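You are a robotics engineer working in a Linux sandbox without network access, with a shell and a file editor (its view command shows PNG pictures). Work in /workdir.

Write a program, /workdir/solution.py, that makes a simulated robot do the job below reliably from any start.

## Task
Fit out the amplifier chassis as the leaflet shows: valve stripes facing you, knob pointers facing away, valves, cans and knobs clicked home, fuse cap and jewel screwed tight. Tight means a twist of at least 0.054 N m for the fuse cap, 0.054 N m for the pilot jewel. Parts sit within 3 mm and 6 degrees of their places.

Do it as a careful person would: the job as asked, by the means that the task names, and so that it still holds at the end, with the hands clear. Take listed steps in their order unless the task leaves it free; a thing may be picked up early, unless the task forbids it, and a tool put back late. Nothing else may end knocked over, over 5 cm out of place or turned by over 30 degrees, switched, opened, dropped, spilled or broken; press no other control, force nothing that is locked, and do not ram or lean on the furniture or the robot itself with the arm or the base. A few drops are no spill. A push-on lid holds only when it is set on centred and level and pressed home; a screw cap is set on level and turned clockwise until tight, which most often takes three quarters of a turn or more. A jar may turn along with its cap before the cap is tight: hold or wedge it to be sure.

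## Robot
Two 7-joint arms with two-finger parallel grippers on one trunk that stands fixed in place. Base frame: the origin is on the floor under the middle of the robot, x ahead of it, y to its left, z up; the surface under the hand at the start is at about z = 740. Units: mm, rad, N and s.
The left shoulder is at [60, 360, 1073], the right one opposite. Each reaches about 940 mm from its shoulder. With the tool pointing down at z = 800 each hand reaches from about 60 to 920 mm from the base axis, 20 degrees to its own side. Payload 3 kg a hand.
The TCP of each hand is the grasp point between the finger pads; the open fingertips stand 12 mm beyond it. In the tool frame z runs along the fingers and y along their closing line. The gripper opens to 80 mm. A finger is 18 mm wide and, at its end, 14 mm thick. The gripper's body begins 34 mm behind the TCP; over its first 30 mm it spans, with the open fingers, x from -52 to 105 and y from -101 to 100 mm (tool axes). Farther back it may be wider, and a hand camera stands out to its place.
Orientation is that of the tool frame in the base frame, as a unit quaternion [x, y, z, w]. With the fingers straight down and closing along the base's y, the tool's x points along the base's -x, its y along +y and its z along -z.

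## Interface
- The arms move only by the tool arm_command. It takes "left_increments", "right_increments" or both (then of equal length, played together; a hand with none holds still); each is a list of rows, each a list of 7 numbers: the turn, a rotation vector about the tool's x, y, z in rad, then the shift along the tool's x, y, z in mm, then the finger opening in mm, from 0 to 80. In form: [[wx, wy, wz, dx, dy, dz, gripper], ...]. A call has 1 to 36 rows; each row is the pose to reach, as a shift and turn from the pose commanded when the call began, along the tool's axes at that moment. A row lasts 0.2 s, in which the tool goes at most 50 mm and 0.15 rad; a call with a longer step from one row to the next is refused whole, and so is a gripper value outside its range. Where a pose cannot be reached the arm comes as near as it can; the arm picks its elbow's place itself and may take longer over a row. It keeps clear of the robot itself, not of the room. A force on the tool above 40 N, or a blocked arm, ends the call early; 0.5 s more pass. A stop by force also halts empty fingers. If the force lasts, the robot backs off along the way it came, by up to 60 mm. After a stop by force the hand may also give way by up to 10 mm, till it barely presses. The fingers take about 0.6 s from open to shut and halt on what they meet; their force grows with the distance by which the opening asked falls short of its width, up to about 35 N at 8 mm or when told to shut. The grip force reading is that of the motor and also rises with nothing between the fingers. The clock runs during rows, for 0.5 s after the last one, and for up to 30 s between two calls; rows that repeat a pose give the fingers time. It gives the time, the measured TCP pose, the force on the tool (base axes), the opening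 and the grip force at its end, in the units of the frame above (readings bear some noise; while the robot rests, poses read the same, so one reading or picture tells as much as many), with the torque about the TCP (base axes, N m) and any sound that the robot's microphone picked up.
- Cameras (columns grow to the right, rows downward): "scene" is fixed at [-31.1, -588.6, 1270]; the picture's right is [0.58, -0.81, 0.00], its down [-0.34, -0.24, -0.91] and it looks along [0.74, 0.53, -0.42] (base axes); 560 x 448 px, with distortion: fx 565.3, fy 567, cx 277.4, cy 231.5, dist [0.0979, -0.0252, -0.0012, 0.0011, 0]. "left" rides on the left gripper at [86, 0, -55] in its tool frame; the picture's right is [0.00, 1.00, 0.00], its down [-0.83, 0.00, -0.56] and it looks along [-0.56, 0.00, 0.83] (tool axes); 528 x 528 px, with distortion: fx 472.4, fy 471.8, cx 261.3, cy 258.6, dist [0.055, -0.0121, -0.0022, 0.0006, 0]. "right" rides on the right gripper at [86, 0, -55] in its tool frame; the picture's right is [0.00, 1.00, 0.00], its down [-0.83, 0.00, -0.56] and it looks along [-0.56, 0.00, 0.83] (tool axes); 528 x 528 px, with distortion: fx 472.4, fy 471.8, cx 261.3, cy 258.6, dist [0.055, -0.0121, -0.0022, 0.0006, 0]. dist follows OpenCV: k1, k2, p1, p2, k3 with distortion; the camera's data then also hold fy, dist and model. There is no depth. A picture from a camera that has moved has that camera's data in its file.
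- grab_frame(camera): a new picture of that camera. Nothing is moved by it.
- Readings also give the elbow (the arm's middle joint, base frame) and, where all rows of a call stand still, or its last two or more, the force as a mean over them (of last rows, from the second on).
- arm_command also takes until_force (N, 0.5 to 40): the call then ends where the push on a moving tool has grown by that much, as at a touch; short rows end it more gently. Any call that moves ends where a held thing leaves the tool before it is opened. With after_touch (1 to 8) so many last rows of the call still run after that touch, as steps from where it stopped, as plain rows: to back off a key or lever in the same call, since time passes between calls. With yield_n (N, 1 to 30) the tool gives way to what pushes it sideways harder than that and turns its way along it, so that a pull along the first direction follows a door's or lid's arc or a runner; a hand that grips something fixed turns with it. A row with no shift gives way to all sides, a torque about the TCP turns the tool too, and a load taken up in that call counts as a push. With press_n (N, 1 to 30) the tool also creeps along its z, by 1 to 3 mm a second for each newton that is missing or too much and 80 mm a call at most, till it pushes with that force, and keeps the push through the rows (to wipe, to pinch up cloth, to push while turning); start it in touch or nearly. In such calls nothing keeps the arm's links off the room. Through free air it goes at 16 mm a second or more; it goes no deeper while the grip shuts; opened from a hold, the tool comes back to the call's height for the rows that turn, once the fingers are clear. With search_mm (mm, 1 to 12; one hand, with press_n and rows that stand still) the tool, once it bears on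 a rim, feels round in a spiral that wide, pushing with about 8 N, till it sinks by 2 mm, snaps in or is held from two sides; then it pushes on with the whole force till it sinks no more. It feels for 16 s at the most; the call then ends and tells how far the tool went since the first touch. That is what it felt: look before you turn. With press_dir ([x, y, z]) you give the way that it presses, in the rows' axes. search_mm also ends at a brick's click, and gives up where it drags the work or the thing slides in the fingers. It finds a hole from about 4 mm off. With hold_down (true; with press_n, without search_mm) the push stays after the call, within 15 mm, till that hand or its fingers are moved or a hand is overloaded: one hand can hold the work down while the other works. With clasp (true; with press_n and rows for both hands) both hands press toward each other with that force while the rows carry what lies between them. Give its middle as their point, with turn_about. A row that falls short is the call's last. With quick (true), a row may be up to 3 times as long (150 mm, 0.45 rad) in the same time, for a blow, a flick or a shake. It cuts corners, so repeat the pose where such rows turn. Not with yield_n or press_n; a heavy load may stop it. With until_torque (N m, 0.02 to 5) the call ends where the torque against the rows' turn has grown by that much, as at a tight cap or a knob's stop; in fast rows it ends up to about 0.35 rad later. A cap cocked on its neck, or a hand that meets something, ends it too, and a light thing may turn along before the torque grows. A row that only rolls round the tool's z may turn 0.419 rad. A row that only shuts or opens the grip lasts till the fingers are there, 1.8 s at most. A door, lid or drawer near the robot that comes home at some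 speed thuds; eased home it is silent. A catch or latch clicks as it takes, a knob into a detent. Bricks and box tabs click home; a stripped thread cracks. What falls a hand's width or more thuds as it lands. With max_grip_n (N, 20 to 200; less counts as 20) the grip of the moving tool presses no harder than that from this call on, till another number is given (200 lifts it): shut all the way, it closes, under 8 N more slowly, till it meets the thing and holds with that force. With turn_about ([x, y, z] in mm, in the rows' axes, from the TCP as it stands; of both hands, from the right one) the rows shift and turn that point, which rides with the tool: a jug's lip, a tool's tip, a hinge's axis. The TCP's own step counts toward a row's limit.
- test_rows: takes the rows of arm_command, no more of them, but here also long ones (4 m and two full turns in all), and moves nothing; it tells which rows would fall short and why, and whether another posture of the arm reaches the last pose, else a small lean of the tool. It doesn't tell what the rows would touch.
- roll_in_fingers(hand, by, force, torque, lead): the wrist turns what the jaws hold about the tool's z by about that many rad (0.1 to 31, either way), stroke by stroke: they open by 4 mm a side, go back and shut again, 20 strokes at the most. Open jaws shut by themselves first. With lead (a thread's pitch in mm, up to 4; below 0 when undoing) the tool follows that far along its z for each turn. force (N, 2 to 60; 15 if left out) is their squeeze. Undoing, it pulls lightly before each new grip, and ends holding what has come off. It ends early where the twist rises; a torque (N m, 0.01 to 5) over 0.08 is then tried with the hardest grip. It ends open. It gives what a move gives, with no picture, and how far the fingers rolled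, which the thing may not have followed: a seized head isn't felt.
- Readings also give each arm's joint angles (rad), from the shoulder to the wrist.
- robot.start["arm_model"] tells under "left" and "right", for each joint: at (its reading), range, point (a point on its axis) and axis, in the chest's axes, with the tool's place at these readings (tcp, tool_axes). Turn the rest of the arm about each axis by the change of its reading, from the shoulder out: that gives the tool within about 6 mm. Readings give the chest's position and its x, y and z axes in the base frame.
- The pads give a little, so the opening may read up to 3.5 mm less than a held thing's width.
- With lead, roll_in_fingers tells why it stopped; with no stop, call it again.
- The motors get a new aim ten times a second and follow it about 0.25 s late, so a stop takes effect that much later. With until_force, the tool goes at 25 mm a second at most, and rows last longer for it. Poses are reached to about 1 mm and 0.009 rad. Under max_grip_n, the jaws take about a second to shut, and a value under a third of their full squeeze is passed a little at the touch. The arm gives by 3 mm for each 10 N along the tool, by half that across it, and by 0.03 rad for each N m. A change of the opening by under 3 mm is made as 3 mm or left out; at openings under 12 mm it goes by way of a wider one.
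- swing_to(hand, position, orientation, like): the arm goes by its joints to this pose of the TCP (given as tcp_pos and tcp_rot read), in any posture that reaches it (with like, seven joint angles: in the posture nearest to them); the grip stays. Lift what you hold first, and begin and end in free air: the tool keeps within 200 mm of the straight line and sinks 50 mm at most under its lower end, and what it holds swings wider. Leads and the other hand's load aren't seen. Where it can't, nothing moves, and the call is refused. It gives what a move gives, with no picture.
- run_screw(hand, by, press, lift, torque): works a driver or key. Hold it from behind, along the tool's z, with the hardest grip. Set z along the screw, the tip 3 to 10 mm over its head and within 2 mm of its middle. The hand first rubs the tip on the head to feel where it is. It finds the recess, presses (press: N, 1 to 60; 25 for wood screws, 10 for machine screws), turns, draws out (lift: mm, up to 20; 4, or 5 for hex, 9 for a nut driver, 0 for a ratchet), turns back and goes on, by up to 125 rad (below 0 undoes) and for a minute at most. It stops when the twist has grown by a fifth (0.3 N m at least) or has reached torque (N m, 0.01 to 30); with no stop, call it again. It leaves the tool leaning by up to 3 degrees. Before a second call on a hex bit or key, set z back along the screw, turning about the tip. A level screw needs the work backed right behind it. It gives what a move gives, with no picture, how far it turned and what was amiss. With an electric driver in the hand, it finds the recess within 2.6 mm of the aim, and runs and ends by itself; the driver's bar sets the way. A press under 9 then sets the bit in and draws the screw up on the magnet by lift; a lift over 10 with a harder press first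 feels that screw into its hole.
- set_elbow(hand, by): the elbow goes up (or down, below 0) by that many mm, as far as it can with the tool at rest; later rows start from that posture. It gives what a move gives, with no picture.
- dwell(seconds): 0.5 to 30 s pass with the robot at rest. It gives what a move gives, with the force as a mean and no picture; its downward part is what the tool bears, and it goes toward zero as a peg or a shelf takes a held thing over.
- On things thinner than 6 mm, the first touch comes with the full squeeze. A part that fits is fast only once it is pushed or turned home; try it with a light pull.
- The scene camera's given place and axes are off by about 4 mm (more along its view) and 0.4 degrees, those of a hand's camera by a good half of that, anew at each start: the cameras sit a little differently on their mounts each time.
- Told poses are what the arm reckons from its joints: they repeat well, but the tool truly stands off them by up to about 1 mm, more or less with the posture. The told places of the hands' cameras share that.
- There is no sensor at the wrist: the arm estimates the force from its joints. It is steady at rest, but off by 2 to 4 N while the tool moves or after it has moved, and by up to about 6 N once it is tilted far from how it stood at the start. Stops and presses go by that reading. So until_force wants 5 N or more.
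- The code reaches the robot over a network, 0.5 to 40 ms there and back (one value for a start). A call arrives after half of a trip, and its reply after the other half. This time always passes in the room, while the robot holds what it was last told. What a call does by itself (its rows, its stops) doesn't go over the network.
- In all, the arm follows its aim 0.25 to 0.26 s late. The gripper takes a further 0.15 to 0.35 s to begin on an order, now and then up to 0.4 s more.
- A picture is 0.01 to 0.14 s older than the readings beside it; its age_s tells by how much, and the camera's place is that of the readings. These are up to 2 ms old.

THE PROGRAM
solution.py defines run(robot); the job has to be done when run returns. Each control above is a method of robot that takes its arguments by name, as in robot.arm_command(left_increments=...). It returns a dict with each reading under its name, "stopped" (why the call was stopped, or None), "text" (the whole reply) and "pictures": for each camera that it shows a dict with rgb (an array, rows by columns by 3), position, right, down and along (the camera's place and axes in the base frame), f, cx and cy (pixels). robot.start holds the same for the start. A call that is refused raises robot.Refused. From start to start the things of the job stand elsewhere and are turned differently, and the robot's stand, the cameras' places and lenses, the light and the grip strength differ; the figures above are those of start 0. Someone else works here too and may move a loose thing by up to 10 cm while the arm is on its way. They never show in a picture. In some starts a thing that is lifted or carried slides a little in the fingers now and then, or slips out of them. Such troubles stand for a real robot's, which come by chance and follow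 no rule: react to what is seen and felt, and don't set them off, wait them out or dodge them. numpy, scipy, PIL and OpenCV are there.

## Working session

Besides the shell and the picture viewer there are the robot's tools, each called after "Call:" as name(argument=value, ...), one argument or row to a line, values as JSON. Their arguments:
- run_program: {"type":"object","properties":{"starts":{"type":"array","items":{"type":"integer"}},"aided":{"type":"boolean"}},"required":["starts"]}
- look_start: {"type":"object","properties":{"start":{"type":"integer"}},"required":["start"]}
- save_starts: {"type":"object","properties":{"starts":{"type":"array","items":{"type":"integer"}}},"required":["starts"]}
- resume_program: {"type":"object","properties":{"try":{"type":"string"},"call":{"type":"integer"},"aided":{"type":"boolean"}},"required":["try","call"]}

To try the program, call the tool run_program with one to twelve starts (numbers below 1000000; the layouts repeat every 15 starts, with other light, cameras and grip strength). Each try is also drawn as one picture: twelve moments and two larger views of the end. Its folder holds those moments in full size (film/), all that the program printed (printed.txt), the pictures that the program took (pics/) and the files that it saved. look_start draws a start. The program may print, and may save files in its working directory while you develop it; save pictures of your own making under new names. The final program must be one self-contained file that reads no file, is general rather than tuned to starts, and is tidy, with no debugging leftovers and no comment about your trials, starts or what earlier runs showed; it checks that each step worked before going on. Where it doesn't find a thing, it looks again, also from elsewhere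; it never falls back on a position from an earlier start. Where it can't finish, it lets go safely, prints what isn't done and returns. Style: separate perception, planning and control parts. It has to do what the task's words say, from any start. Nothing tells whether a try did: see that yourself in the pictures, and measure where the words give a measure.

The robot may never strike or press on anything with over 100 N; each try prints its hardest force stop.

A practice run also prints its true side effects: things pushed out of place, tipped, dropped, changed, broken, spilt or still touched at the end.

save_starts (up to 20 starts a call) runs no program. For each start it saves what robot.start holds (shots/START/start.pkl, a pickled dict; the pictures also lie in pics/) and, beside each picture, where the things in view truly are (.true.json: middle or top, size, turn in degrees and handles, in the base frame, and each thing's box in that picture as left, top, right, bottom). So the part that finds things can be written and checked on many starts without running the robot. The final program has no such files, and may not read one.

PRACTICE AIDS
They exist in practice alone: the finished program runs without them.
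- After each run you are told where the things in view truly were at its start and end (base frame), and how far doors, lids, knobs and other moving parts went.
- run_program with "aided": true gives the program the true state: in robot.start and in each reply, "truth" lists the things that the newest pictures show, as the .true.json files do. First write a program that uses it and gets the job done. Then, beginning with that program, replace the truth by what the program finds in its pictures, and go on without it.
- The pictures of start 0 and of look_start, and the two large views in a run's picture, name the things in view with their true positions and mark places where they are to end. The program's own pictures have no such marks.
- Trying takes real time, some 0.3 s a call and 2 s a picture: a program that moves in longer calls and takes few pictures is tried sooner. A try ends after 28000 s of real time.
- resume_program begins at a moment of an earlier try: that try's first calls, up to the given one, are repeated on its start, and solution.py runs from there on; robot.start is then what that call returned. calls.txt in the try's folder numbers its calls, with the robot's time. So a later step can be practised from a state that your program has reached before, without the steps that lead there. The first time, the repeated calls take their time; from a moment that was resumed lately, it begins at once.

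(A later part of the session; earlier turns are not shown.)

View /workdir/runs/017_start131/film.png

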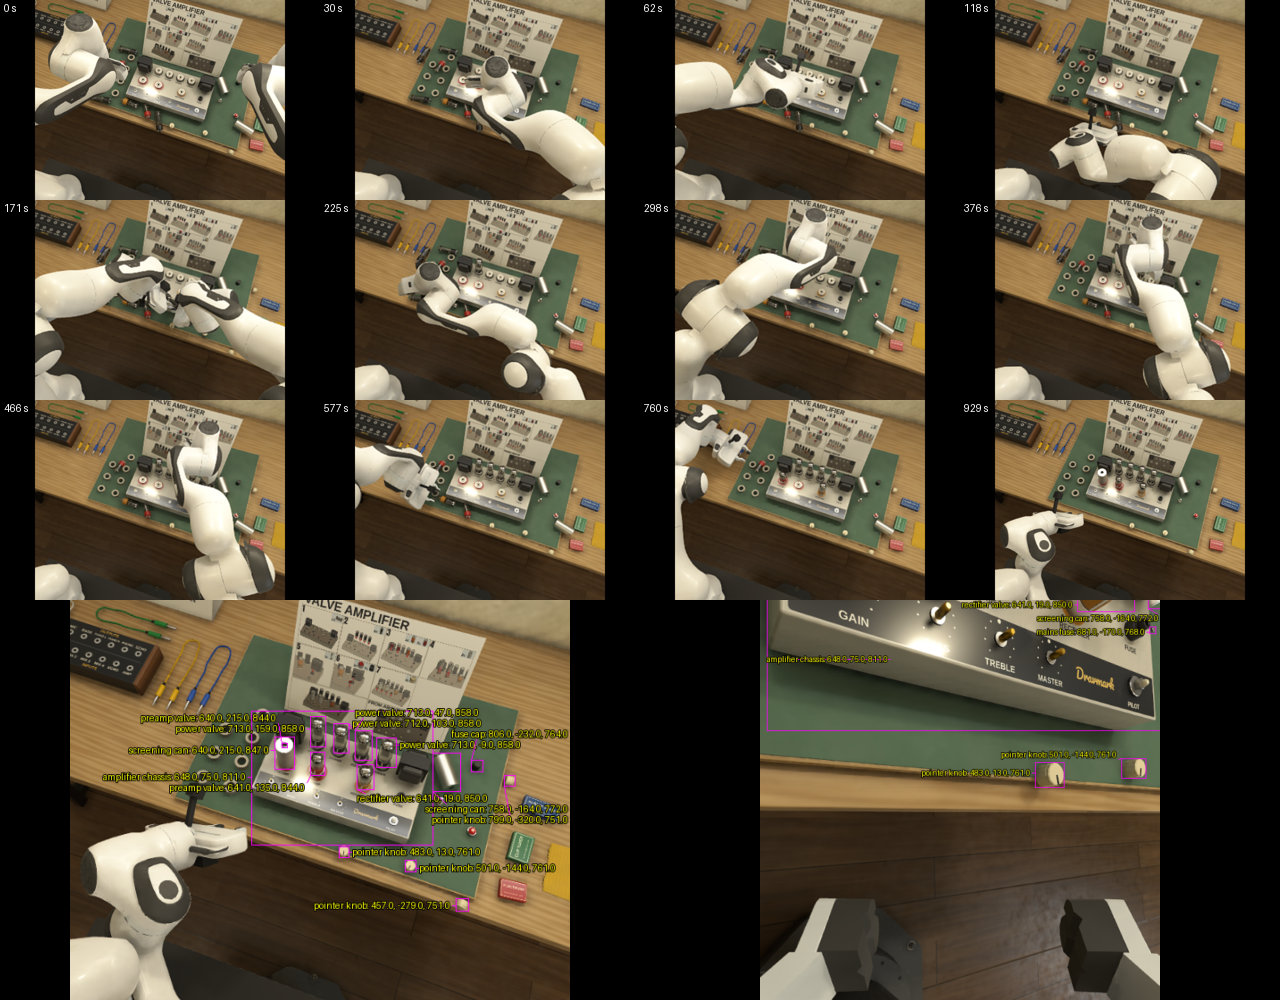

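```bash
cd /workdir/dev; wc -l src/*.py; cat src/60_skills.py
```

```text
    18 src/00_head.py
   203 src/10_geometry.py
   165 src/20_model.py
   169 src/30_view.py
   227 src/32_fit.py
   304 src/34_find.py
   148 src/36_marks.py
    97 src/38_scene.py
   240 src/40_planning.py
   217 src/42_grasps.py
   133 src/44_moves.py
   132 src/50_control.py
   153 src/55_bench.py
   261 src/60_skills.py
   114 src/70_task.py
  2581 total


# =============================================================================
# Control: handling parts
# =============================================================================

class Hands:
    """The moves by which a part is picked up, shifted, passed on and put down."""

    FAINT = 0.13            # edges that agree less than this with a picture are not those of the part
    SURE = 0.40             # how well they should agree with two pictures before a second hand takes hold

    def __init__(self, bench):
        self.bench, self.scene = bench, bench.scene

    def take(self, arm, part):
        """Shuts the jaws on a part."""
        arm.set_jaws(0, max_grip_n=200)
        print('take', arm.side, part.kind.name, 'opening', arm.opening)  #D
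        if not arm.grips(part.kind):
            arm.failed.append(arm.pose)
            arm.set_jaws(max(arm.opening, part.kind.width) + 8)
            arm.move(arm.pose @ shift(z=-STANDOFF), 12)
            raise Trouble(f"the jaws did not shut on the {part.kind.name}")
        arm.part, part.grip = part, squared(inverse(arm.pose) @ part.pose)
        if part.kind is FUSE and axis(part.grip)[2] > 0:    # it is the same either way up
            part.grip = upended(FUSE, part.grip)

    def let_go(self, arm, play=PLAY):
        part, arm.part = arm.part, None
        part.pose, part.grip = arm.pose @ part.grip, None
        arm.set_jaws(part.kind.width + play)
        return part

    def check_grip(self, arm, *onlookers):
        """Measures how the part lies in the fingers, with the hand's own camera and those of other hands.

        Tells how well that agrees with the pictures, and whether they show the part's mark."""
        part, views = arm.part, [self.bench.view(each) for each in (arm, *onlookers)]
        grip, agreement = fit_in_hand(part.kind, arm.pose, part.grip, views)
        print('grip', arm.side, len(views), 'agree %.2f' % agreement, 'moved', apply(grip, part.kind.middle) - apply(part.grip, part.kind.middle), '%.1f deg' % angle_between(axis(grip), axis(part.grip)), GRIP(grip))  #D
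        if agreement > self.FAINT:
            part.grip = grip
        part.pose = arm.pose @ part.grip
        mark_shown = part.read_mark(views)
        TRUTH(self.bench, part)  #D
        return agreement, mark_shown

    def pick_up(self, pick):
        arm, part = pick.arm, pick.part
        self.bench.park(self.bench.other(arm))
        arm.set_jaws(pick.opening)
        self.bench.travel(arm, part.pose @ pick.grasp @ shift(z=-STANDOFF))
        view = self.bench.view(arm)
        neighbours = [solid for other in self.scene.loose if other is not part for solid in other.solids()]
        pose, agreement = track(part.kind, part.pose, view, neighbours)
        colour = colour_score(part.kind, pose[None], [Colours(view)])[0][0]
        print('track agree %.2f colour %.2f' % (agreement, colour), 'moved', apply(pose, part.kind.middle) - part.middle)  #D
        if agreement + 0.5 * colour < 0.25:
            raise Trouble(f"the {part.kind.name} has been moved")
        part.pose = pose
        goal = pose @ pick.grasp
        arm.reach(goal @ shift(z=-STANDOFF + 12), within=0.5)
        short = arm.feel(goal, 9)
        print('descent short %.1f' % short)  #D
        if short > 3.5:
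            arm.failed.append(goal)
            arm.move(goal @ shift(z=-STANDOFF), 12)
            raise Trouble(f"the fingers met something on their way to the {part.kind.name}")
        self.take(arm, part)
        self.scene.loose.remove(part)
        arm.follow(plan_lift(arm, self.scene.obstacles()), np.array([5, 10, 15]))
        self.check_grip(arm)

    def drag(self, arm, start, end):
        """Presses the shut fingertips on a part and draws it over the ground."""
        self.bench.park(self.bench.other(arm))
        arm.set_jaws(0)
        self.bench.travel(arm, shift(z=22) @ start)
        arm.feel(shift(z=-8) @ start, 5, 4)
        down = (-arm.pose[2, :3]).tolist()
        arm.stay(3, press_n=5, press_dir=down)
        arm.move(shift(*origin(end) - origin(start)) @ arm.pose, 2, press_n=5, press_dir=down)
        arm.follow(shift(z=np.array([0, 4, 45])) @ arm.pose, np.array([1, 15]))

    def set_down(self, arm, effort=None):
        """Leaves the held part in the open, where it can be picked up in a better grasp."""
        self.bench.park(self.bench.other(arm))
        pose = plan_set_down(arm, self.bench.arms, self.scene.obstacles(), effort)
        if pose is None:
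            raise Trouble(f"there is no room to set the {arm.part.kind.name} down")
        self.bench.travel(arm, shift(z=35) @ pose @ inverse(arm.part.grip))
        self.check_grip(arm)
        goal = pose @ turn(Z, heading(inverse(pose) @ arm.part.pose)) @ inverse(arm.part.grip)
        arm.reach(shift(z=20) @ goal, within=0.5)
        arm.feel(shift(z=-3) @ goal, 6, 3)
        self.scene.loose.append(self.let_go(arm))
        arm.move(arm.pose @ shift(z=-STANDOFF), 12)

    def meet(self, holder, guest, visits):
        """Brings the guest before the held part, for the first of the visits that can be made; returns that one."""
        opening = holder.part.kind.width + PLAY
        guest.set_jaws(opening)
        for visit in visits[:10]:
            meetings = plan_meetings(holder, guest, visit, STANDOFF, opening, self.scene.obstacles())
            for hold, wait in itertools.islice(meetings, 3):
                try:
                    if max(gap(holder.pose, hold)) > 1:
                        if clearance(hold[None], moving_points(holder), arm_solids(guest), 60)[0] < 50 or gap(holder.pose, guest.pose)[0] < 200:
                            self.bench.park(guest)
                        self.bench.travel(holder, hold)
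                    self.bench.travel(guest, wait)
                    return visit
                except Lost:
                    raise
                except Trouble as trouble:
                    print('meet:', trouble)  #D
                    continue
        raise Trouble(f"the hands cannot meet at the {holder.part.kind.name}")

    def hand_over(self, holder, visits):
        """Passes the part to the other hand, unless what that hand sees of it calls for another plan."""
        guest, part = self.bench.other(holder), holder.part
        print('visits', [GRIP(inverse(v)) for v in visits[:3]])  #D
        visit = self.meet(holder, guest, visits)
        planned = part.grip
        if self.check_grip(holder, guest)[0] < self.SURE - 0.03 * len(holder.failed):
            holder.failed.append(holder.pose)
            raise Trouble(f"the {part.kind.name} cannot be made out in the {holder.side} hand")
        distance, angle = gap(planned @ shift(*part.kind.middle), part.grip @ shift(*part.kind.middle))
        if distance > 6 or angle > 9 or share_part(part.kind, inverse(part.grip), visit[None])[0] < 2:
            return
        goal = part.pose @ visit
        guest.reach(goal @ shift(z=-STANDOFF + 10), within=0.5)
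        if guest.feel(goal, 10) > 4:
            guest.failed.append(goal)
            guest.move(goal @ shift(z=-STANDOFF), 12)
            raise Trouble(f"the {guest.side} hand met something on its way to the {part.kind.name}")
        self.take(guest, part)
        holder.part = None
        holder.set_jaws(part.kind.width + PLAY)
        holder.move(holder.pose @ shift(z=-STANDOFF), 12)
        guest.stay()
        self.bench.park(holder)
        self.check_grip(guest)


class Fitter:
    """The moves by which a held part is made fast in its seat."""

    NUDGES = [(0, 0), (1, 0), (-1, 0), (0, 1), (0, -1), (2, 0), (-2, 0)]    # in units of the seat's play, x towards the camera
    PUSH = 26               # N
    SCREW_GRIP = 26         # N; at this the fingers slip long before a thread strips
    TIGHT = 0.08            # N m

    def __init__(self, hands):
        self.hands, self.bench, self.scene, self.redone = hands, hands.bench, hands.scene, []

    @staticmethod
    def height(arm, seat):
        """How far the held part stands above its seat."""
        return origin(arm.pose @ arm.part.grip)[2] - origin(seat.pose)[2]

    def lift_out(self, arm, seat):
        arm.move(shift(z=seat.entry + 12 - self.height(arm, seat)) @ arm.pose, 5)

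    def aim(self, arm, seat):
        """Measures the grip anew above a seat, and returns the tool pose that puts the part on it."""
        part, mark_shown = arm.part, self.hands.check_grip(arm)[1]
        goal = seat.pose @ turn(Z, 0 if seat.kind in MARKED else heading(part.pose)) @ inverse(part.grip)
        room = hand_room(goal[None], seat.kind.width + 6, self.scene.around(seat), floor=-1)[0]
        if room < -1 or not is_final(seat.kind, inverse(part.grip)) or (seat.kind in MARKED and not mark_shown):
            raise Trouble(f"the {seat.kind.name} has slid in the fingers")
        return goal

    def enter(self, arm, seat):
        """Lowers the part until it rests in its seat, trying a little to each side if it does not go in."""
        for attempt, nudge_by in enumerate(self.NUDGES):
            goal = self.aim(arm, seat)
            goal = shift(*apply(turn(Z, heading(goal)), seat.play * np.array([*nudge_by, 0]))) @ goal
            arm.reach(shift(z=seat.entry + 4) @ goal, 6)
            arm.feel(shift(z=-1.5) @ goal, 7, 3)
            print('touch at %.1f' % self.height(arm, seat), 'nudge', nudge_by, arm.force)  #D
            if seat.kind is FUSE and attempt > 2 and self.height(arm, seat) > seat.catch:
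                arm.press(8, search_mm=2)
            if self.height(arm, seat) < seat.catch:
                return
            self.lift_out(arm, seat)
        raise Trouble(f"the {seat} does not go in")

    def push_home(self, arm, seat):
        """Presses the part until it clicks.  If it sticks, it is rocked about its axis, and gripped anew if it can stand."""
        arm.sounds.clear()
        about = shift(*origin(seat.pose))
        for rock in (0, 2.5, 5):
            if rock:
                arm.press(14, about @ turn(Z, rock * np.sin(np.linspace(0, 2 * np.pi, 17))) @ inverse(about) @ arm.pose)
            if rock and self.height(arm, seat) < seat.entry - 7.5:
                arm.set_jaws(seat.kind.width + 4)
                arm.set_jaws(0)
            arm.press(30 if rock else self.PUSH)
            print('pressed', rock, 'to %.1f' % self.height(arm, seat), arm.sounds, arm.force)  #D
            if any("snap" in sound or "click" in sound for sound in arm.sounds):
                return
        self.lift_out(arm, seat)
        raise Trouble(f"the {seat} did not click")

    def screw_home(self, arm, seat, stroke):
        """Turns the part clockwise, stroke by stroke, and tells whether it came to hold against the twist asked for."""
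        about = frame_along(Z, X, origin(arm.pose @ arm.part.grip))
        start, angles = inverse(about) @ arm.pose, np.linspace(0, -stroke, stroke // 6 + 1)
        for turned in range(0, 2 * THREAD_TURN, stroke):
            path = about @ turn(Z, angles) @ shift(z=-np.minimum(turned - angles, THREAD_TURN) / 360 * THREAD_PITCH) @ start
            tight = turned >= THREAD_TURN and arm.move(path[1], turn_speed=7.5) and arm.resists_twist(self.TIGHT)
            if turned:
                arm.move(path[0], turn_speed=7.5)
                arm.set_jaws(0)
            arm.follow(path[:3] if tight else path, turn_speed=7.5, max_grip_n=self.SCREW_GRIP)
            arm.set_jaws(seat.kind.width + 8)
            print('stroke from', turned, 'tight', tight, arm.force, arm.sounds)  #D
            if tight:
                return True
        return False

    def look_at_seat(self, arm, seat):
        """The part as the hand's camera shows it in its seat, and whether it is home and turned as it should be."""
        view = self.bench.view(arm)
        if seat.kind is FUSE and holder_is_empty(view):
            raise Lost("the fuse is not in its holder")
        pose, agreement = track(seat.kind, seat.pose, view, self.scene.installed())
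        part = Part(seat.kind, pose)
        part.read_mark([view])
        off = inverse(seat.pose) @ part.pose
        print('SEATED', seat, 'agree %.2f' % agreement, 'off', origin(off), 'tilt %.1f yaw %.1f' % (angle_between(axis(off), Z), heading(off)))  #D
        TRUTH(self.bench, part)  #D
        return part, agreement > 0.2 and origin(off)[2] < 2.2 and (not part.marked or abs(heading(off)) < 4.5)

    def install(self, arm, seat, tool, stroke):
        """Puts the held part on its seat, makes it fast, and checks it; one that sits badly is taken off again."""
        self.bench.park(self.bench.other(arm))
        self.bench.travel(arm, shift(z=seat.entry + 12) @ tool)
        self.enter(arm, seat)
        if seat.fastening == CLICKED:
            self.push_home(arm, seat)
        tight = seat.fastening == SCREWED and self.screw_home(arm, seat, stroke)
        part, seated = self.hands.let_go(arm, 8), arm.pose
        arm.follow(shift(z=np.array([0, 20, 50])) @ seated, np.array([6, 15]))
        seen, right = self.look_at_seat(arm, seat)
        if not (right or tight) and self.redone.count(seat) < 2:
            self.redone.append(seat)
            if seen.marked:
                part.roll(heading(inverse(part.pose) @ seen.pose))
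            arm.feel(seated, 9)
            self.hands.take(arm, part)
            self.lift_out(arm, seat)
            raise Trouble(f"the {seat} did not sit right")
        if not right:
            print(f"The {seat} could not be seen to sit right.")
        if seat.fastening == SCREWED and not tight:
            print(f"The {seat} could not be felt to be tight.")
        self.scene.fitted[seat] = Part(seat.kind, seat.pose)
```

```bash
cd /workdir/dev; cat src/40_planning.py; cat src/50_control.py
```

```text
# =============================================================================
# Planning: the arms
# =============================================================================

class Chain:
    """Kinematics of one arm.  Poses are planned for the posture in which the elbow is highest."""

    MARGIN = np.array([0.15, 0.10, 0.15, 0.05, 0.15, 0.15, 0.10])
    STRAIGHT_ELBOW = 0.7
    SWIVEL = 2          # the joint that is at zero when the elbow is highest

    def __init__(self, model, chest):
        self.home, self.range = np.array(model["at"], float), np.array(model["range"], float).T
        self.low, self.high = self.range + [self.MARGIN, -self.MARGIN]
        self.low[3] = self.STRAIGHT_ELBOW
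        self.points = apply(chest, np.array(model["point"], float))
        self.axes = unit(np.array(model["axis"], float) @ chest[:3, :3].T)
        self.twists = np.zeros((7, 4, 4))
        self.twists[:, :3, :3], self.twists[:, :3, 3] = np.cross(np.eye(3), self.axes[:, None]), np.cross(self.points, self.axes)
        self.tool = chest @ frame(rotation(rotation_vector(np.array(model["tool_axes"], float).T)), model["tcp"])

    def forward(self, joints):
        """Tool poses, and a point on and the direction of each joint axis, for rows of joint angles."""
        angles = (joints - self.home)[..., None, None]
        carried = np.eye(4) + np.sin(angles) * self.twists + (1 - np.cos(angles)) * (self.twists @ self.twists)
        for i in range(1, 7):
            carried[:, i] = carried[:, i - 1] @ carried[:, i]
        points, axes = (np.einsum("njik,jk->nji", carried[..., :3, :3], vectors) for vectors in (self.points, self.axes))
        return carried[:, 6] @ self.tool, points + origin(carried), axes

    def step(self, joints, goals, free):
        """The least move of the free joints towards tool poses, and how far off those are (rad, or 300 mm)."""
        tools, points, axes = self.forward(joints)
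        error = np.c_[(origin(goals) - origin(tools)) / 300, rotation_vector(goals @ inverse(tools))]
        jacobian = np.concatenate([np.cross(axes, origin(tools)[:, None] - points) / 300, axes], 2) * free[..., None]
        normal = np.einsum("nji,njk->nik", jacobian, jacobian) + 1e-3 * np.eye(6)
        move = (jacobian @ np.linalg.solve(normal, error[..., None]))[..., 0]
        return move / np.maximum(abs(move).max(1, keepdims=True) / 0.5, 1), length(error)

    def solve(self, goals, seed, steps=18, rewind=True):
        """Joint angles for tool poses, and which of them are in reach.

        With rewind the wrist may be unwound by a whole turn to stay in its range."""
        free = np.arange(7) != self.SWIVEL
        joints = np.broadcast_to(seed * free, (len(goals), 7)).copy()
        for _ in range(steps):
            move, error = self.step(joints, goals, free)
            joints += move
            joints[:, :6] = np.clip(joints[:, :6], self.low[:6], self.high[:6])
        if rewind:
            middle = (self.low[6] + self.high[6]) / 2
            joints[:, 6] = middle + np.radians(wrap(np.degrees(joints[:, 6] - middle)))
        return joints, (error < 0.003) & (joints[:, 6] > self.low[6]) & (joints[:, 6] < self.high[6])

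    def follow(self, path, joints):
        """The joint angles along a path as the arm takes them, moving no more than it must; None if it cannot."""
        along, (low, high) = [joints[None]], self.range + [[0.03], [-0.03]]
        for pose in path[1:, None]:
            joints = along[-1]
            for _ in range(3):
                move, error = self.step(joints, pose, np.ones(7))
                free = (joints + move > low) & (joints + move < high)
                joints = np.clip(joints + (move if free.all() else self.step(joints, pose, free)[0]), low, high)
            if error > 0.03:
                return None
            along.append(joints)
        return np.concatenate(along)

    def strain(self, joints):
        """A cost that grows as joints come near their limits."""
        return np.sum(((2 * joints - self.low - self.high) / (self.high - self.low)) ** 8, -1)

    def links(self, joints):
        """Centres of spheres of LINK_RADIUS that cover the arm from the wrist to the elbow."""
        points = self.forward(joints)[1]
        fractions = np.linspace(0, 1, 6)[:, None]
        return points[:, None, 5] + fractions * (points[:, None, 3] - points[:, None, 5])


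LINK_RADIUS, UPPER_ARM_RADIUS = 68.0, 105.0


@cache
def finger_points(opening):
    return bunched(np.concatenate([solid.surface(5 if solid.half[0] < 9.5 else 9) for solid in fingers(opening)]))


def hand_points(opening):
    return np.r_[HAND_POINTS, finger_points(round(opening))]


def travel_paths(chain, start, joints, goal, goal_joints):
    """Ways from start to goal, the shortest first, each as closely spaced poses."""
    direct = max(abs(goal_joints - joints).max() / 0.08, gap(start, goal)[0] / 15, 1)
    fractions = np.linspace(0, 1, int(np.ceil(direct)) + 1)
    swung = chain.forward(joints + fractions[:, None] * (goal_joints - joints))[0]
    swung = swung @ blend(inverse(swung[0]) @ start, inverse(swung[-1]) @ goal, fractions)
    straight = frame(swung[:, :3, :3], origin(blend(start, goal, fractions)))
    yield from (straight, swung)
    top = max(origin(start)[2], origin(goal)[2])
    for rise, back in ((0, 0), (40, 0), (90, 0), (40, 70), (150, 0), (100, 120), (40, -80), (220, 60), (120, -100)):
        for middle in (straight, swung):
            raised = shift(-back, 0, np.maximum(top + rise - origin(middle)[:, 2], 0)) @ middle
            up = blend(start, raised[0], np.linspace(0, 1, int(gap(start, raised[0])[0] / 15) + 2)[:-1])
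            down = blend(raised[-1], goal, np.linspace(0, 1, int(gap(goal, raised[-1])[0] / 15) + 2)[1:])
            yield np.r_[up, raised, down]


def paced(path, speed, turn_speed):
    """The poses of a path after its first, respaced to one for each row of a command (speeds are per row)."""
    distances, angles = gap(path[:-1], path[1:])
    clock = np.r_[0, np.cumsum(np.maximum(np.maximum(distances / speed, angles / turn_speed), 1e-6))]
    ticks = np.linspace(0, clock[-1], int(np.ceil(clock[-1])) + 1)[1:]
    index = np.clip(np.searchsorted(clock, ticks) - 1, 0, len(path) - 2)
    return blend(path[index], path[index + 1], (ticks - clock[index]) / np.diff(clock)[index])


def plan_looks(arm, target, distance, tilt, azimuth, roll, obstacles):
    """Tool poses whose camera looks at a target, about as wished, and what each falls short of the wish.

    The camera leans from the vertical towards the azimuth; its roll is free if None."""
    farther, steeper, aside, rolled = grid((1, 1.25, 1.6), (0, -12, -25, 10), (0, -25, 25, -55, 55), np.arange(-180, 180, 45))
    lean = turn(Z, azimuth + aside) @ turn(Y, tilt + steeper) @ turn(Z, (roll or 0) + rolled - azimuth - aside)
    cameras = shift(*target) @ lean @ shift(z=distance * farther) @ frame_along(-Z, Y, np.zeros(3))
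    cost = 4 * (farther - 1) + abs(steeper) / 12 + abs(aside) / 25 + (roll is not None) * abs(rolled) / 30
    screens = [solid for solid in obstacles if isinstance(solid, Solid) and solid.distance(np.array([target]))[0] > 0]
    for point in target + circle(10, np.array([0, 120, 240])):
        cost += 2 * np.any([solid.blocks(point, origin(cameras)) for solid in screens], 0)
    tools = cameras @ inverse(arm.mount)
    clear = clearance(tools, moving_points(arm), obstacles, 25) > 20
    return tools[clear], cost[clear]


def grasp_poses(stations, pitches, rolls):
    """Tool poses in a part's frame, the pads closing across its axis at the given heights.

    At pitch 0 the fingers come from the top, at 90 from the side with the camera towards the
    bottom.  At roll 0 the camera (or the whole hand, when pitched) is on the side of the mark."""
    return shift(z=stations) @ turn(Z, rolls) @ turn(Y, pitches) @ FLIP @ shift(z=-PAD_MIDDLE)


def hand_solids(tool, opening):
    return [solid.at(tool) for solid in HAND_BODY + fingers(opening)]


def link_solids(chain, joints):
    """The forearm and the upper arm."""
    shoulder, elbow, wrist = chain.forward(joints[None])[1][0, [1, 3, 5]]
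    return [Solid(frame_along(elbow - end, X, (end + elbow) / 2), (radius, radius, length(elbow - end) / 2 + 55), True)
            for end, radius in ((wrist, LINK_RADIUS), (shoulder, UPPER_ARM_RADIUS))]


def arm_solids(arm):
    """What an arm takes up as it stands, with the part that it holds."""
    load = arm.part.solids(arm.pose @ arm.part.grip) if arm.part else []
    return hand_solids(arm.pose, arm.opening) + link_solids(arm.chain, arm.joints) + load


def moving_points(arm):
    """Points of a hand and of the part that it holds, in the tool frame."""
    if arm.part is None:
        return hand_points(arm.jaws)
    return np.r_[hand_points(arm.part.kind.width), apply(arm.part.grip, arm.part.kind.points)]


def postures(arm, goals, obstacles, *onward):
    """Joint angles for tool poses, and their cost, which is higher near poses that have failed before.

    It is infinite if a link would touch, or if the goal or the onward poses that go with it are out of reach."""
    joints, reached = arm.chain.solve(goals, arm.joints)
    if not reached.all():
        second, found = arm.chain.solve(goals[~reached], arm.chain.home)
        joints[~reached], reached[~reached] = second, found
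    for poses in onward:
        reached &= arm.chain.solve(poses, joints, 6, rewind=False)[1]
    reached &= cloud_clearance(arm.chain.links(joints), obstacles, LINK_RADIUS + 20) > LINK_RADIUS + 5
    cost = arm.chain.strain(joints) + 0.25 * abs(joints - arm.joints).max(1)
    for failed in arm.failed:
        distances, angles = gap(failed, goals)
        cost += 4 * np.exp(-(distances / 70) ** 2 - (angles / 20) ** 2)
    return joints, np.where(reached, cost, np.inf)


def plan_travel(arm, goal, goal_joints, obstacles):
    """A path to the goal that keeps clear of the obstacles, and the room along it; or None.

    If possible it keeps well clear, and keeps a load over the table."""
    points, narrow = moving_points(arm), None
    ends = clearance(np.array([arm.pose, goal]), points, obstacles)[:, None] - 1.5
    for path in travel_paths(arm.chain, arm.pose, arm.joints, goal, goal_joints) if ends[1] > -2.5 else ():
        room, from_ends = clearance(path, points, obstacles), np.array([gap(end, path)[0] for end in (arm.pose, goal)])
        wide, passable = (np.all(room > np.minimum(most, (ends + slope * from_ends).min(0))) for most, slope in ((12, 0.15), (5, 0.02)))
        if arm.part:
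            inwards = apply(path @ arm.part.grip, arm.part.kind.middle)[:, 0]
            wide &= inwards.min() > min(inwards[0], inwards[-1], TABLE_EDGE + 80) - 15
        if not (wide or passable and not narrow):
            continue
        joints = arm.chain.follow(path, arm.joints)
        if joints is None or abs(joints[-1] - goal_joints)[4:].max() > 1.7 or abs(joints[-1, Chain.SWIVEL]) > max(1.3, abs(joints[0, Chain.SWIVEL])):
            continue
        links = cloud_clearance(arm.chain.links(joints), obstacles, LINK_RADIUS + 1)
        if links.min() > min(LINK_RADIUS - 5, links[0] - 3):
            if wide:
                return path, room
            narrow = path, room
    return narrow


def meeting_poses(holder, guest, visit):
    """Poses for a part at which its holder and the visiting hand both point inwards and down."""
    ways = {holder.side: axis(inverse(holder.part.grip)), guest.side: axis(visit)}
    across = unit(ways["right"] - ways["left"])
    opposed = angle_between(ways["right"], ways["left"]) > 150
    upright = frame_along(across, X if opposed else ways["right"] + ways["left"], np.zeros(3))
    level = frame_along(Y, -Z, np.zeros(3)) @ inverse(upright)
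    pitches = np.arange(0, 360, 60) if opposed else (0, 30, 60)
    x, y, z, yaw, lean, pitch = grid([-110], [-40], (110, 160, 230), (-25, 0, 25), (-25, 0, 25), pitches)
    y = y + 0.5 * origin(holder.base)[1] + 40
    middle = (origin(visit) * Z + origin(inverse(holder.part.grip)) * Z) / 2
    poses = shift(x, y, z) @ turn(Z, yaw) @ turn(X, lean) @ turn(Y, -pitch) @ level @ shift(*-middle)
    return poses, z / 100 + (abs(yaw) + abs(lean)) / 100


def plan_meetings(holder, guest, visit, standoff, opening, obstacles):
    """Tool poses for both hands, the best pair first, from which the guest can visit the held part."""
    poses, cost = meeting_poses(holder, guest, visit)
    poses = np.r_[poses, [holder.pose @ holder.part.grip]]
    cost = np.r_[cost, origin(poses[-1])[2] / 100 - 1.5]
    holds, visits = poses @ inverse(holder.part.grip), poses @ visit
    hold_joints, hold_cost = postures(holder, holds, obstacles, holds @ shift(z=-standoff))
    visit_joints, visit_cost = postures(guest, visits, obstacles, visits @ shift(z=-standoff))
    cost = cost + hold_cost + 1.2 * visit_cost
    for i in np.argsort(cost)[:np.isfinite(cost).sum()]:
        links = guest.chain.links(visit_joints[i:i + 1])
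        if (clearance(holds[i] @ shift(z=[0, -standoff]), moving_points(holder), obstacles).min() > 15
                and clearance(visits[i] @ shift(z=[0, -standoff]), hand_points(opening), obstacles).min() > 15
                and cloud_clearance(links, link_solids(holder.chain, hold_joints[i]), 200)[0] > LINK_RADIUS + 15):
            yield holds[i], visits[i] @ shift(z=-standoff)



# =============================================================================
# Control: one arm
# =============================================================================

class Trouble(Exception):
    """A step did not work out."""


class Lost(Trouble):
    """A part is not where it was thought to be."""


class Arm:
    """One arm with its gripper and camera."""

    MOST_ROWS = 36
    GIVE = 0.35         # mm by which the arm gives way to each newton along the tool

    def __init__(self, robot, side):
        self.robot, self.side, self.reading = robot, side, robot.start
        self.base, self.jaws, self.mount, self.mat_tone = np.eye(4), WIDE_OPEN, CAMERA, None
        self.chain, self.part, self.sounds = None, None, []
        self.failed = []        # poses at which steps for the present seat have gone wrong
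        self.reckon_from(np.eye(4))

    def reckon_from(self, place):
        """Makes this pose the origin of all poses that the arm takes and tells."""
        start = self.robot.start
        self.base = inverse(place) @ self.base
        chest = frame(np.array(start["chest axes"], float).T, start["chest position"])
        self.chain = Chain(start["arm_model"][self.side], self.base @ chest)

    def read(self, name):
        return np.array(self.reading[f"{self.side}_{name}"], float)

    @property
    def pose(self):
        return self.base @ frame(Rotation.from_quat(self.read("tcp_rot")).as_matrix(), self.read("tcp_pos"))

    @property
    def joints(self):
        return self.read("joint angles")

    @property
    def opening(self):
        return float(self.read("opening"))

    @property
    def force(self):
        return self.base[:3, :3] @ self.read("force")

    def send(self, control, **arguments):
        try:
            self.reading = control(**arguments)
        except self.robot.Refused as refusal:
            raise Trouble(f"a move of the {self.side} arm was refused: {refusal}") from refusal
        self.sounds += [line for line in self.reading["text"].splitlines() if line.startswith("heard")]
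        if self.part and not self.jaws and (not self.grips(self.part.kind) or "left the tool" in (self.reading["stopped"] or "")):
            kind, self.part = self.part.kind, None
            self.set_jaws(kind.width + PLAY)
            raise Lost(f"the {kind.name} left the {self.side} hand")

    def grips(self, kind):
        """Whether the shut jaws stand as far apart as a part of this kind is wide."""
        return max(kind.width - 8, 2.0) < self.opening < kind.width + 4

    def raise_elbow(self):
        """Brings the elbow, which strays as the hand moves about, back to its highest place."""
        highest = self.chain.solve(self.pose[None], self.joints, rewind=False)[0][0]
        rise = np.diff(self.chain.forward(np.array([self.joints, highest]))[1][:, 3, 2])[0]
        if rise > 8:
            before, t0 = self.pose, self.reading.get("clock", 0)  #D
            self.send(self.robot.set_elbow, hand=self.side, by=float(rise + 5))
            print('elbow', self.side, 'rise %.0f' % rise, 'off', np.round(self.joints - highest, 2).tolist(), 'moved', np.round(gap(before, self.pose), 2).tolist())  #D

    def command(self, poses, **options):
        """Sends one row for each pose; tells whether all of them ran."""
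        for first in range(0, len(poses), self.MOST_ROWS):
            chunk = poses[first:first + self.MOST_ROWS]
            steps = inverse(self.pose) @ chunk
            rows = np.c_[rotation_vector(steps), origin(steps), np.full(len(chunk), self.jaws)]
            self.send(self.robot.arm_command, **{f"{self.side}_increments": rows.tolist()}, **options)
            distance, angle = gap(chunk[-1], self.pose)
            if self.reading["stopped"] or distance > 12 or angle > 4:
                return False
        return True

    def follow(self, path, speed=40.0, turn_speed=7.0, **options):
        """Goes through the poses of a path after its first, which is about where the tool is."""
        return self.command(paced(np.r_[[self.pose], path[1:]], speed, turn_speed), **options)

    def move(self, goal, speed=40.0, turn_speed=7.0, **options):
        return self.follow(np.array([self.pose, goal]), speed, turn_speed, **options)

    def reach(self, goal, speed=15.0, within=0.25):
        """Moves to a pose in free air, and trims what is left over."""
        for _ in range(3):
            distance, angle = gap(self.pose, goal)
            if (distance < within and angle < within) or not self.move(goal, speed, 5.0):
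                break
        return gap(self.pose, goal)[0] < 2.5

    def feel(self, goal, force, speed=5.0):
        """Moves towards a pose until something is in the way, and tells how far short of it that was."""
        for _ in range(4):
            before = gap(self.pose, goal)[0]
            if self.move(goal, speed, until_force=force) or before - gap(self.pose, goal)[0] < 1.0:
                break
        return gap(self.pose, goal)[0]

    def stay(self, rows=1, **options):
        return self.command(np.array([self.pose] * rows), **options)

    def set_jaws(self, opening, **options):
        self.jaws = float(min(opening, WIDE_OPEN))
        self.stay(**options)

    def press(self, force, path=None, **options):
        """Pushes straight down, standing or along a path, and then takes the load off again."""
        self.command(np.array([self.pose] * 8) if path is None else path, press_n=force, press_dir=(-self.pose[2, :3]).tolist(), **options)
        print('   pressing', self.force, np.round(self.read("wrist_torque"), 2).tolist())  #D
        self.move(shift(z=self.GIVE * np.clip(self.force[2], 0, force)) @ self.pose, 2.5, until_force=5)

    def resists_twist(self, torque):
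        """Whether what is between the fingers holds against this clockwise twist; the jaws end open."""
        self.send(self.robot.roll_in_fingers, hand=self.side, by=0.2, force=20, torque=torque, lead=THREAD_PITCH)
        return "twist" in (self.reading["stopped"] or "")

    def picture(self):
        return self.robot.grab_frame(camera=self.side)["pictures"][self.side]
```

```bash
cd /workdir/dev; cat src/55_bench.py; cat src/70_task.py
```

```text
# =============================================================================
# Control: moving about the bench and looking at it
# =============================================================================

class Bench:
    """Both arms, and what they know of the things in front of them."""

    PARKS = {"left": shift(380, 560, 1170) @ turn(Y, 180), "right": shift(380, -500, 1170) @ turn(Y, 180)}
    UNEXPLORED = [Solid.box((200, -2000, 0), (2000, 2000, 900)), Solid.box((640, -2000, 0), (2000, 2000, 1030))]
    OVERVIEWS = [(610, 60), (520, -80), (520, 200), (700, 200), (700, -80)]
    SURVEY = {"right": [(-150, -90), (-110, -310), (0, -340), (110, -310)],
              "left": [(-150, 110), (-110, 350), (10, 380), (120, 320)]}

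    def __init__(self, robot):
        self.arms = [Arm(robot, side) for side in ("right", "left")]
        self.scene = None

    def other(self, arm):
        return self.arms[arm is self.arms[0]]

    def obstacles(self, arm, *without):
        return (self.scene.obstacles(*without) if self.scene else self.UNEXPLORED) + arm_solids(self.other(arm))

    def travel(self, arm, goals, costs=0.0, detour=True):
        """Takes a hand to the best of some poses to which there is a way, if need be by way of its parking place."""
        obstacles, goals = self.obstacles(arm), np.reshape(goals, (-1, 4, 4))
        for _ in range(3 if len(goals) else 0):
            arm.raise_elbow()
            joints, effort = postures(arm, goals, obstacles)
            order = np.argsort(effort + costs)[:min(np.isfinite(effort).sum(), 6)]
            way = next(filter(None, (plan_travel(arm, goals[i], joints[i], obstacles) for i in order)), None)
            if way:
                path, room = way
                room = ndimage.minimum_filter1d(room, 3)[1:]
                if arm.part:    # a load is set off gently
                    room = np.minimum(room, 9 + 0.12 * gap(path[0], path[1:])[0] + 0.3 * gap(path[0], path[1:])[1])
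                if arm.follow(path, np.clip(1.3 * room, 7, 40), np.clip(0.4 * room, 3, 7)):
                    return arm.raise_elbow()
                print('travel short', arm.side, np.round(gap(path[-1], arm.pose)), np.round(arm.joints, 2).tolist())  #D
                if arm.reading["stopped"]:
                    raise Trouble(f"the {arm.side} arm was stopped on its way")
            if len(order) and detour and not self.parked(arm):
                print('detour', arm.side)  #D
                self.park(arm)
            elif not way:
                break
        if len(goals) == 1:
            arm.failed.append(goals[0])
        raise Trouble(f"the {arm.side} arm has no way to go")

    def parked(self, arm):
        return gap(arm.pose, arm.base @ self.PARKS[arm.side])[0] < 70

    def park(self, arm):
        if not self.parked(arm):
            yaws, rises = grid((0, -45, 45, -90, 90), (0, 60))
            places = shift(z=rises) @ arm.base @ self.PARKS[arm.side] @ turn(Z, yaws)
            self.travel(arm, places, abs(yaws) / 60 + rises / 60, detour=False)

    def view(self, arm):
        hands = [solid.at(arm.pose) for solid in fingers(arm.opening)]
        other = self.other(arm)
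        hands += hand_solids(other.pose, other.opening) + link_solids(other.chain, other.joints)
        return View(arm.picture(), arm.pose, arm.mount, hands, CHASSIS if self.scene else (), arm.mat_tone)

    def look(self, arm, target, distance, tilt=0.0, azimuth=180.0, roll=None, without=()):
        """A view of a target from about the wished side, in a list that is empty if the arm cannot get there."""
        goals, costs = plan_looks(arm, np.array(target, float), distance, tilt, azimuth, roll, self.obstacles(arm, *without))
        try:
            self.travel(arm, goals, costs)
        except Trouble:
            return []
        return [self.view(arm)]

    def find_chassis(self):
        """Makes the chassis the origin of all poses."""
        for arm, around in itertools.product(self.arms, self.OVERVIEWS):
            self.park(self.other(arm))
            for view in self.look(arm, (*around, TABLE_HEIGHT - TABLE_LEVEL), 450, 20, roll=0):
                chassis = find_chassis(view, around)
                if chassis is not None:
                    for each in self.arms:
                        each.reckon_from(chassis)
                    self.scene = Scene()
                    return
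        raise Trouble("the chassis is nowhere to be seen")

    def calibrate(self, arm):
        """Measures where the arm's camera sits on its hand, and where the chassis stands for this arm."""
        own = 1 if arm.side == "left" else -1
        angles = [(34, 180, 0), (34, 230, 50), (34, 130, -50), (8, 180, 0), (25, 180 - own * 90, -own * 90),
                  (12, 180 - own * 20, 180), (48, 180 - own * 20, -own * 20)]
        views = []
        for distance in (270, 320):
            for angle in angles:
                views += self.look(arm, (30, 20, SOCKET_TOP + 1), distance, *angle)
            found = calibrate(views, np.eye(4))
            if found:
                arm.mount = found[0]
                return arm.reckon_from(found[1])
        raise Trouble(f"the {arm.side} camera could not be calibrated")

    def survey_views(self, arm, tilt=0.0):
        self.park(self.other(arm))
        views = [view for spot in self.SURVEY[arm.side] for view in self.look(arm, (*spot, MAT_LEVEL + 1), 370, tilt)]
        if views and arm.mat_tone is None:
            arm.mat_tone = measure_mat_tone(views)
        for view in views:
            view.mat_tone = arm.mat_tone
        return views

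    def explore(self):
        """Finds the chassis, calibrates both arms on it, and finds the parts."""
        self.find_chassis()
        views = []
        for arm in self.arms:
            self.park(self.other(arm))
            self.calibrate(arm)
            views += self.survey_views(arm)
        self.scene.update(views, survey=True)

    def survey(self, tilt):
        self.scene.update([view for arm in self.arms for view in self.survey_views(arm, tilt)], survey=True)

    def inspect(self, arm, part):
        """Looks closely at a part from two sides, and returns it as it is then found."""
        self.park(self.other(arm))
        along = 90.0 if stands(part.pose) else heading(frame_along(Z, axis(part.pose), part.middle))
        side = along + (90 if part.kind.family in ("valve", "fuse") or stands(part.pose) else 0)
        distance = 140 + 0.4 * part.kind.length
        views = [view for azimuth in (side, side + 180) for view in self.look(arm, part.middle + 6 * Z, distance, 35, azimuth, without=[part])]
        if not views:
            raise Trouble(f"the {part.kind.name} cannot be looked at")
        found = [fresh for fresh in self.scene.update(views) if fresh.kind is part.kind]
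        if not found:
            found = self.look_around(arm, part)
        nearest = min(found, key=lambda fresh: length(fresh.middle - part.middle))
        if length(nearest.middle - part.middle) > 25:
            raise Trouble(f"the {part.kind.name} has been moved")
        if not nearest.read_mark(views) and part.kind in (KNOB, CAP) and is_reversed(part.kind, nearest.pose, views):
            nearest.pose = upended(part.kind, nearest.pose)
            nearest.read_mark(views)
        return nearest

    def look_around(self, arm, part):
        """Searches the surroundings of the place where a part was."""
        views = [view for azimuth in (130, 230) for view in self.look(arm, part.middle + 6 * Z, 320, 15, azimuth)]
        found = [fresh for fresh in self.scene.update(views) if fresh.kind is part.kind]
        if not found:
            raise Lost(f"the {part.kind.name} is not where it was")
        return found


# =============================================================================
# The job
# =============================================================================

class Job:
    """Fits one part after the other, and gets over what goes wrong on the way."""

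    MOST_STEPS = 36

    def __init__(self, bench):
        self.bench, self.scene, self.hands = bench, bench.scene, Hands(bench)
        self.fitter = Fitter(self.hands)
        self.surveys, self.unfound = 0, self.scene.missing()
        self.setbacks = 0       # steps that have failed in the present grip

    @property
    def holder(self):
        return next((arm for arm in self.bench.arms if arm.part), None)

    def plan_pick(self, part, routes):
        return plan_pick(self.bench.arms, part, self.scene.obstacles(part), routes.effort)

    def fetch(self, routes):
        """Picks up the handiest part for a seat, or drags one to where that can be done."""
        parts = [part for part in self.scene.loose if part.kind is routes.kind]
        if not parts or self.scene.missing() > self.unfound:
            self.surveys += 1
            self.bench.survey(15 * (self.surveys % 3))
            self.unfound = self.scene.missing()
            return
        picks = [pick for pick in (self.plan_pick(part, routes) for part in parts) if pick]
        pick = min(picks, key=lambda pick: pick.cost, default=None)
        part = pick.part if pick else parts[0]
        arm = pick.arm if pick else min(self.bench.arms, key=lambda arm: length(arm.chain.points[0] - part.middle))
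        part = self.bench.inspect(arm, part)
        TRUTH(self.bench, part)  #D
        pick = self.plan_pick(part, routes)
        print('PICK', pick and (pick.arm.side, GRIP(inverse(pick.grasp)), pick.opening, 'cost %.1f effort %.1f' % (pick.cost, pick.effort)))  #D
        if pick is None or pick.cost - 1.2 * pick.effort > 9:
            drag = plan_drag(self.bench.arms, part, self.scene.obstacles(part))
            print('DRAG', drag and (drag[0].side, origin(drag[1]), origin(drag[2])))  #D
            if drag:
                self.hands.drag(*drag)
                part.pose = shift(*0.7 * (origin(drag[2]) - origin(drag[1]))) @ part.pose
                return
        if pick is None:
            raise Trouble(f"the {part.kind.name} cannot be got at")
        self.hands.pick_up(pick)

    def step(self, seat, routes):
        """Does what brings a part nearer to its seat; a grip that keeps failing is given up."""
        arm = self.holder
        if arm is None:
            return self.fetch(routes)
        if self.setbacks < 2 and (arm.part.marked or seat.kind not in MARKED):
            seating = plan_seating(arm, seat, arm.part.grip, self.scene.around(seat))
            if seating:
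                return self.fitter.install(arm, seat, *seating)
        if self.setbacks < 4 and routes.by_hand:
            visits = routes.visits(self.bench.other(arm), inverse(arm.part.grip))[0]
            if len(visits):
                return self.hands.hand_over(arm, visits)
        self.hands.set_down(arm, routes.effort)

    def fit(self, seat):
        """Tells whether the seat got its part."""
        print('=====', seat)  #D
        for arm in self.bench.arms:
            arm.failed.clear()
        routes = Routes(self.bench.arms, seat, self.scene.around(seat))
        for _ in range(self.MOST_STEPS):
            holder = self.holder
            try:
                self.step(seat, routes)
            except Trouble as trouble:
                print(f"{seat}: {trouble}")
                self.setbacks += 1
            if self.holder is None or self.holder is not holder:
                self.setbacks = 0
            if seat in self.scene.fitted:
                return True
            if OVERTIME(): return False  #D
        return False

    def finish(self):
        """Puts down what is still held, and takes both hands away."""
        for arm in self.bench.arms:
            try:
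                if arm.part:
                    self.hands.set_down(arm)
                self.bench.park(arm)
            except Trouble as trouble:
                print(trouble)


def run(robot):
    bench = Bench(robot)
    try:
        bench.explore()
    except Trouble as trouble:
        print(f"Nothing was fitted: {trouble}.")
        return
    job = Job(bench)
    SHOW(bench)  #D
    for seat in SEATS:
        if SKIP(seat): continue  #D
        if not job.fit(seat):
            GIVE_UP(job, seat)  #D
            break
    job.finish()
    missing = [str(seat) for seat in SEATS if seat not in bench.scene.fitted]
    print("Not done: " + ", ".join(missing) if missing else "All parts are fitted.")
```

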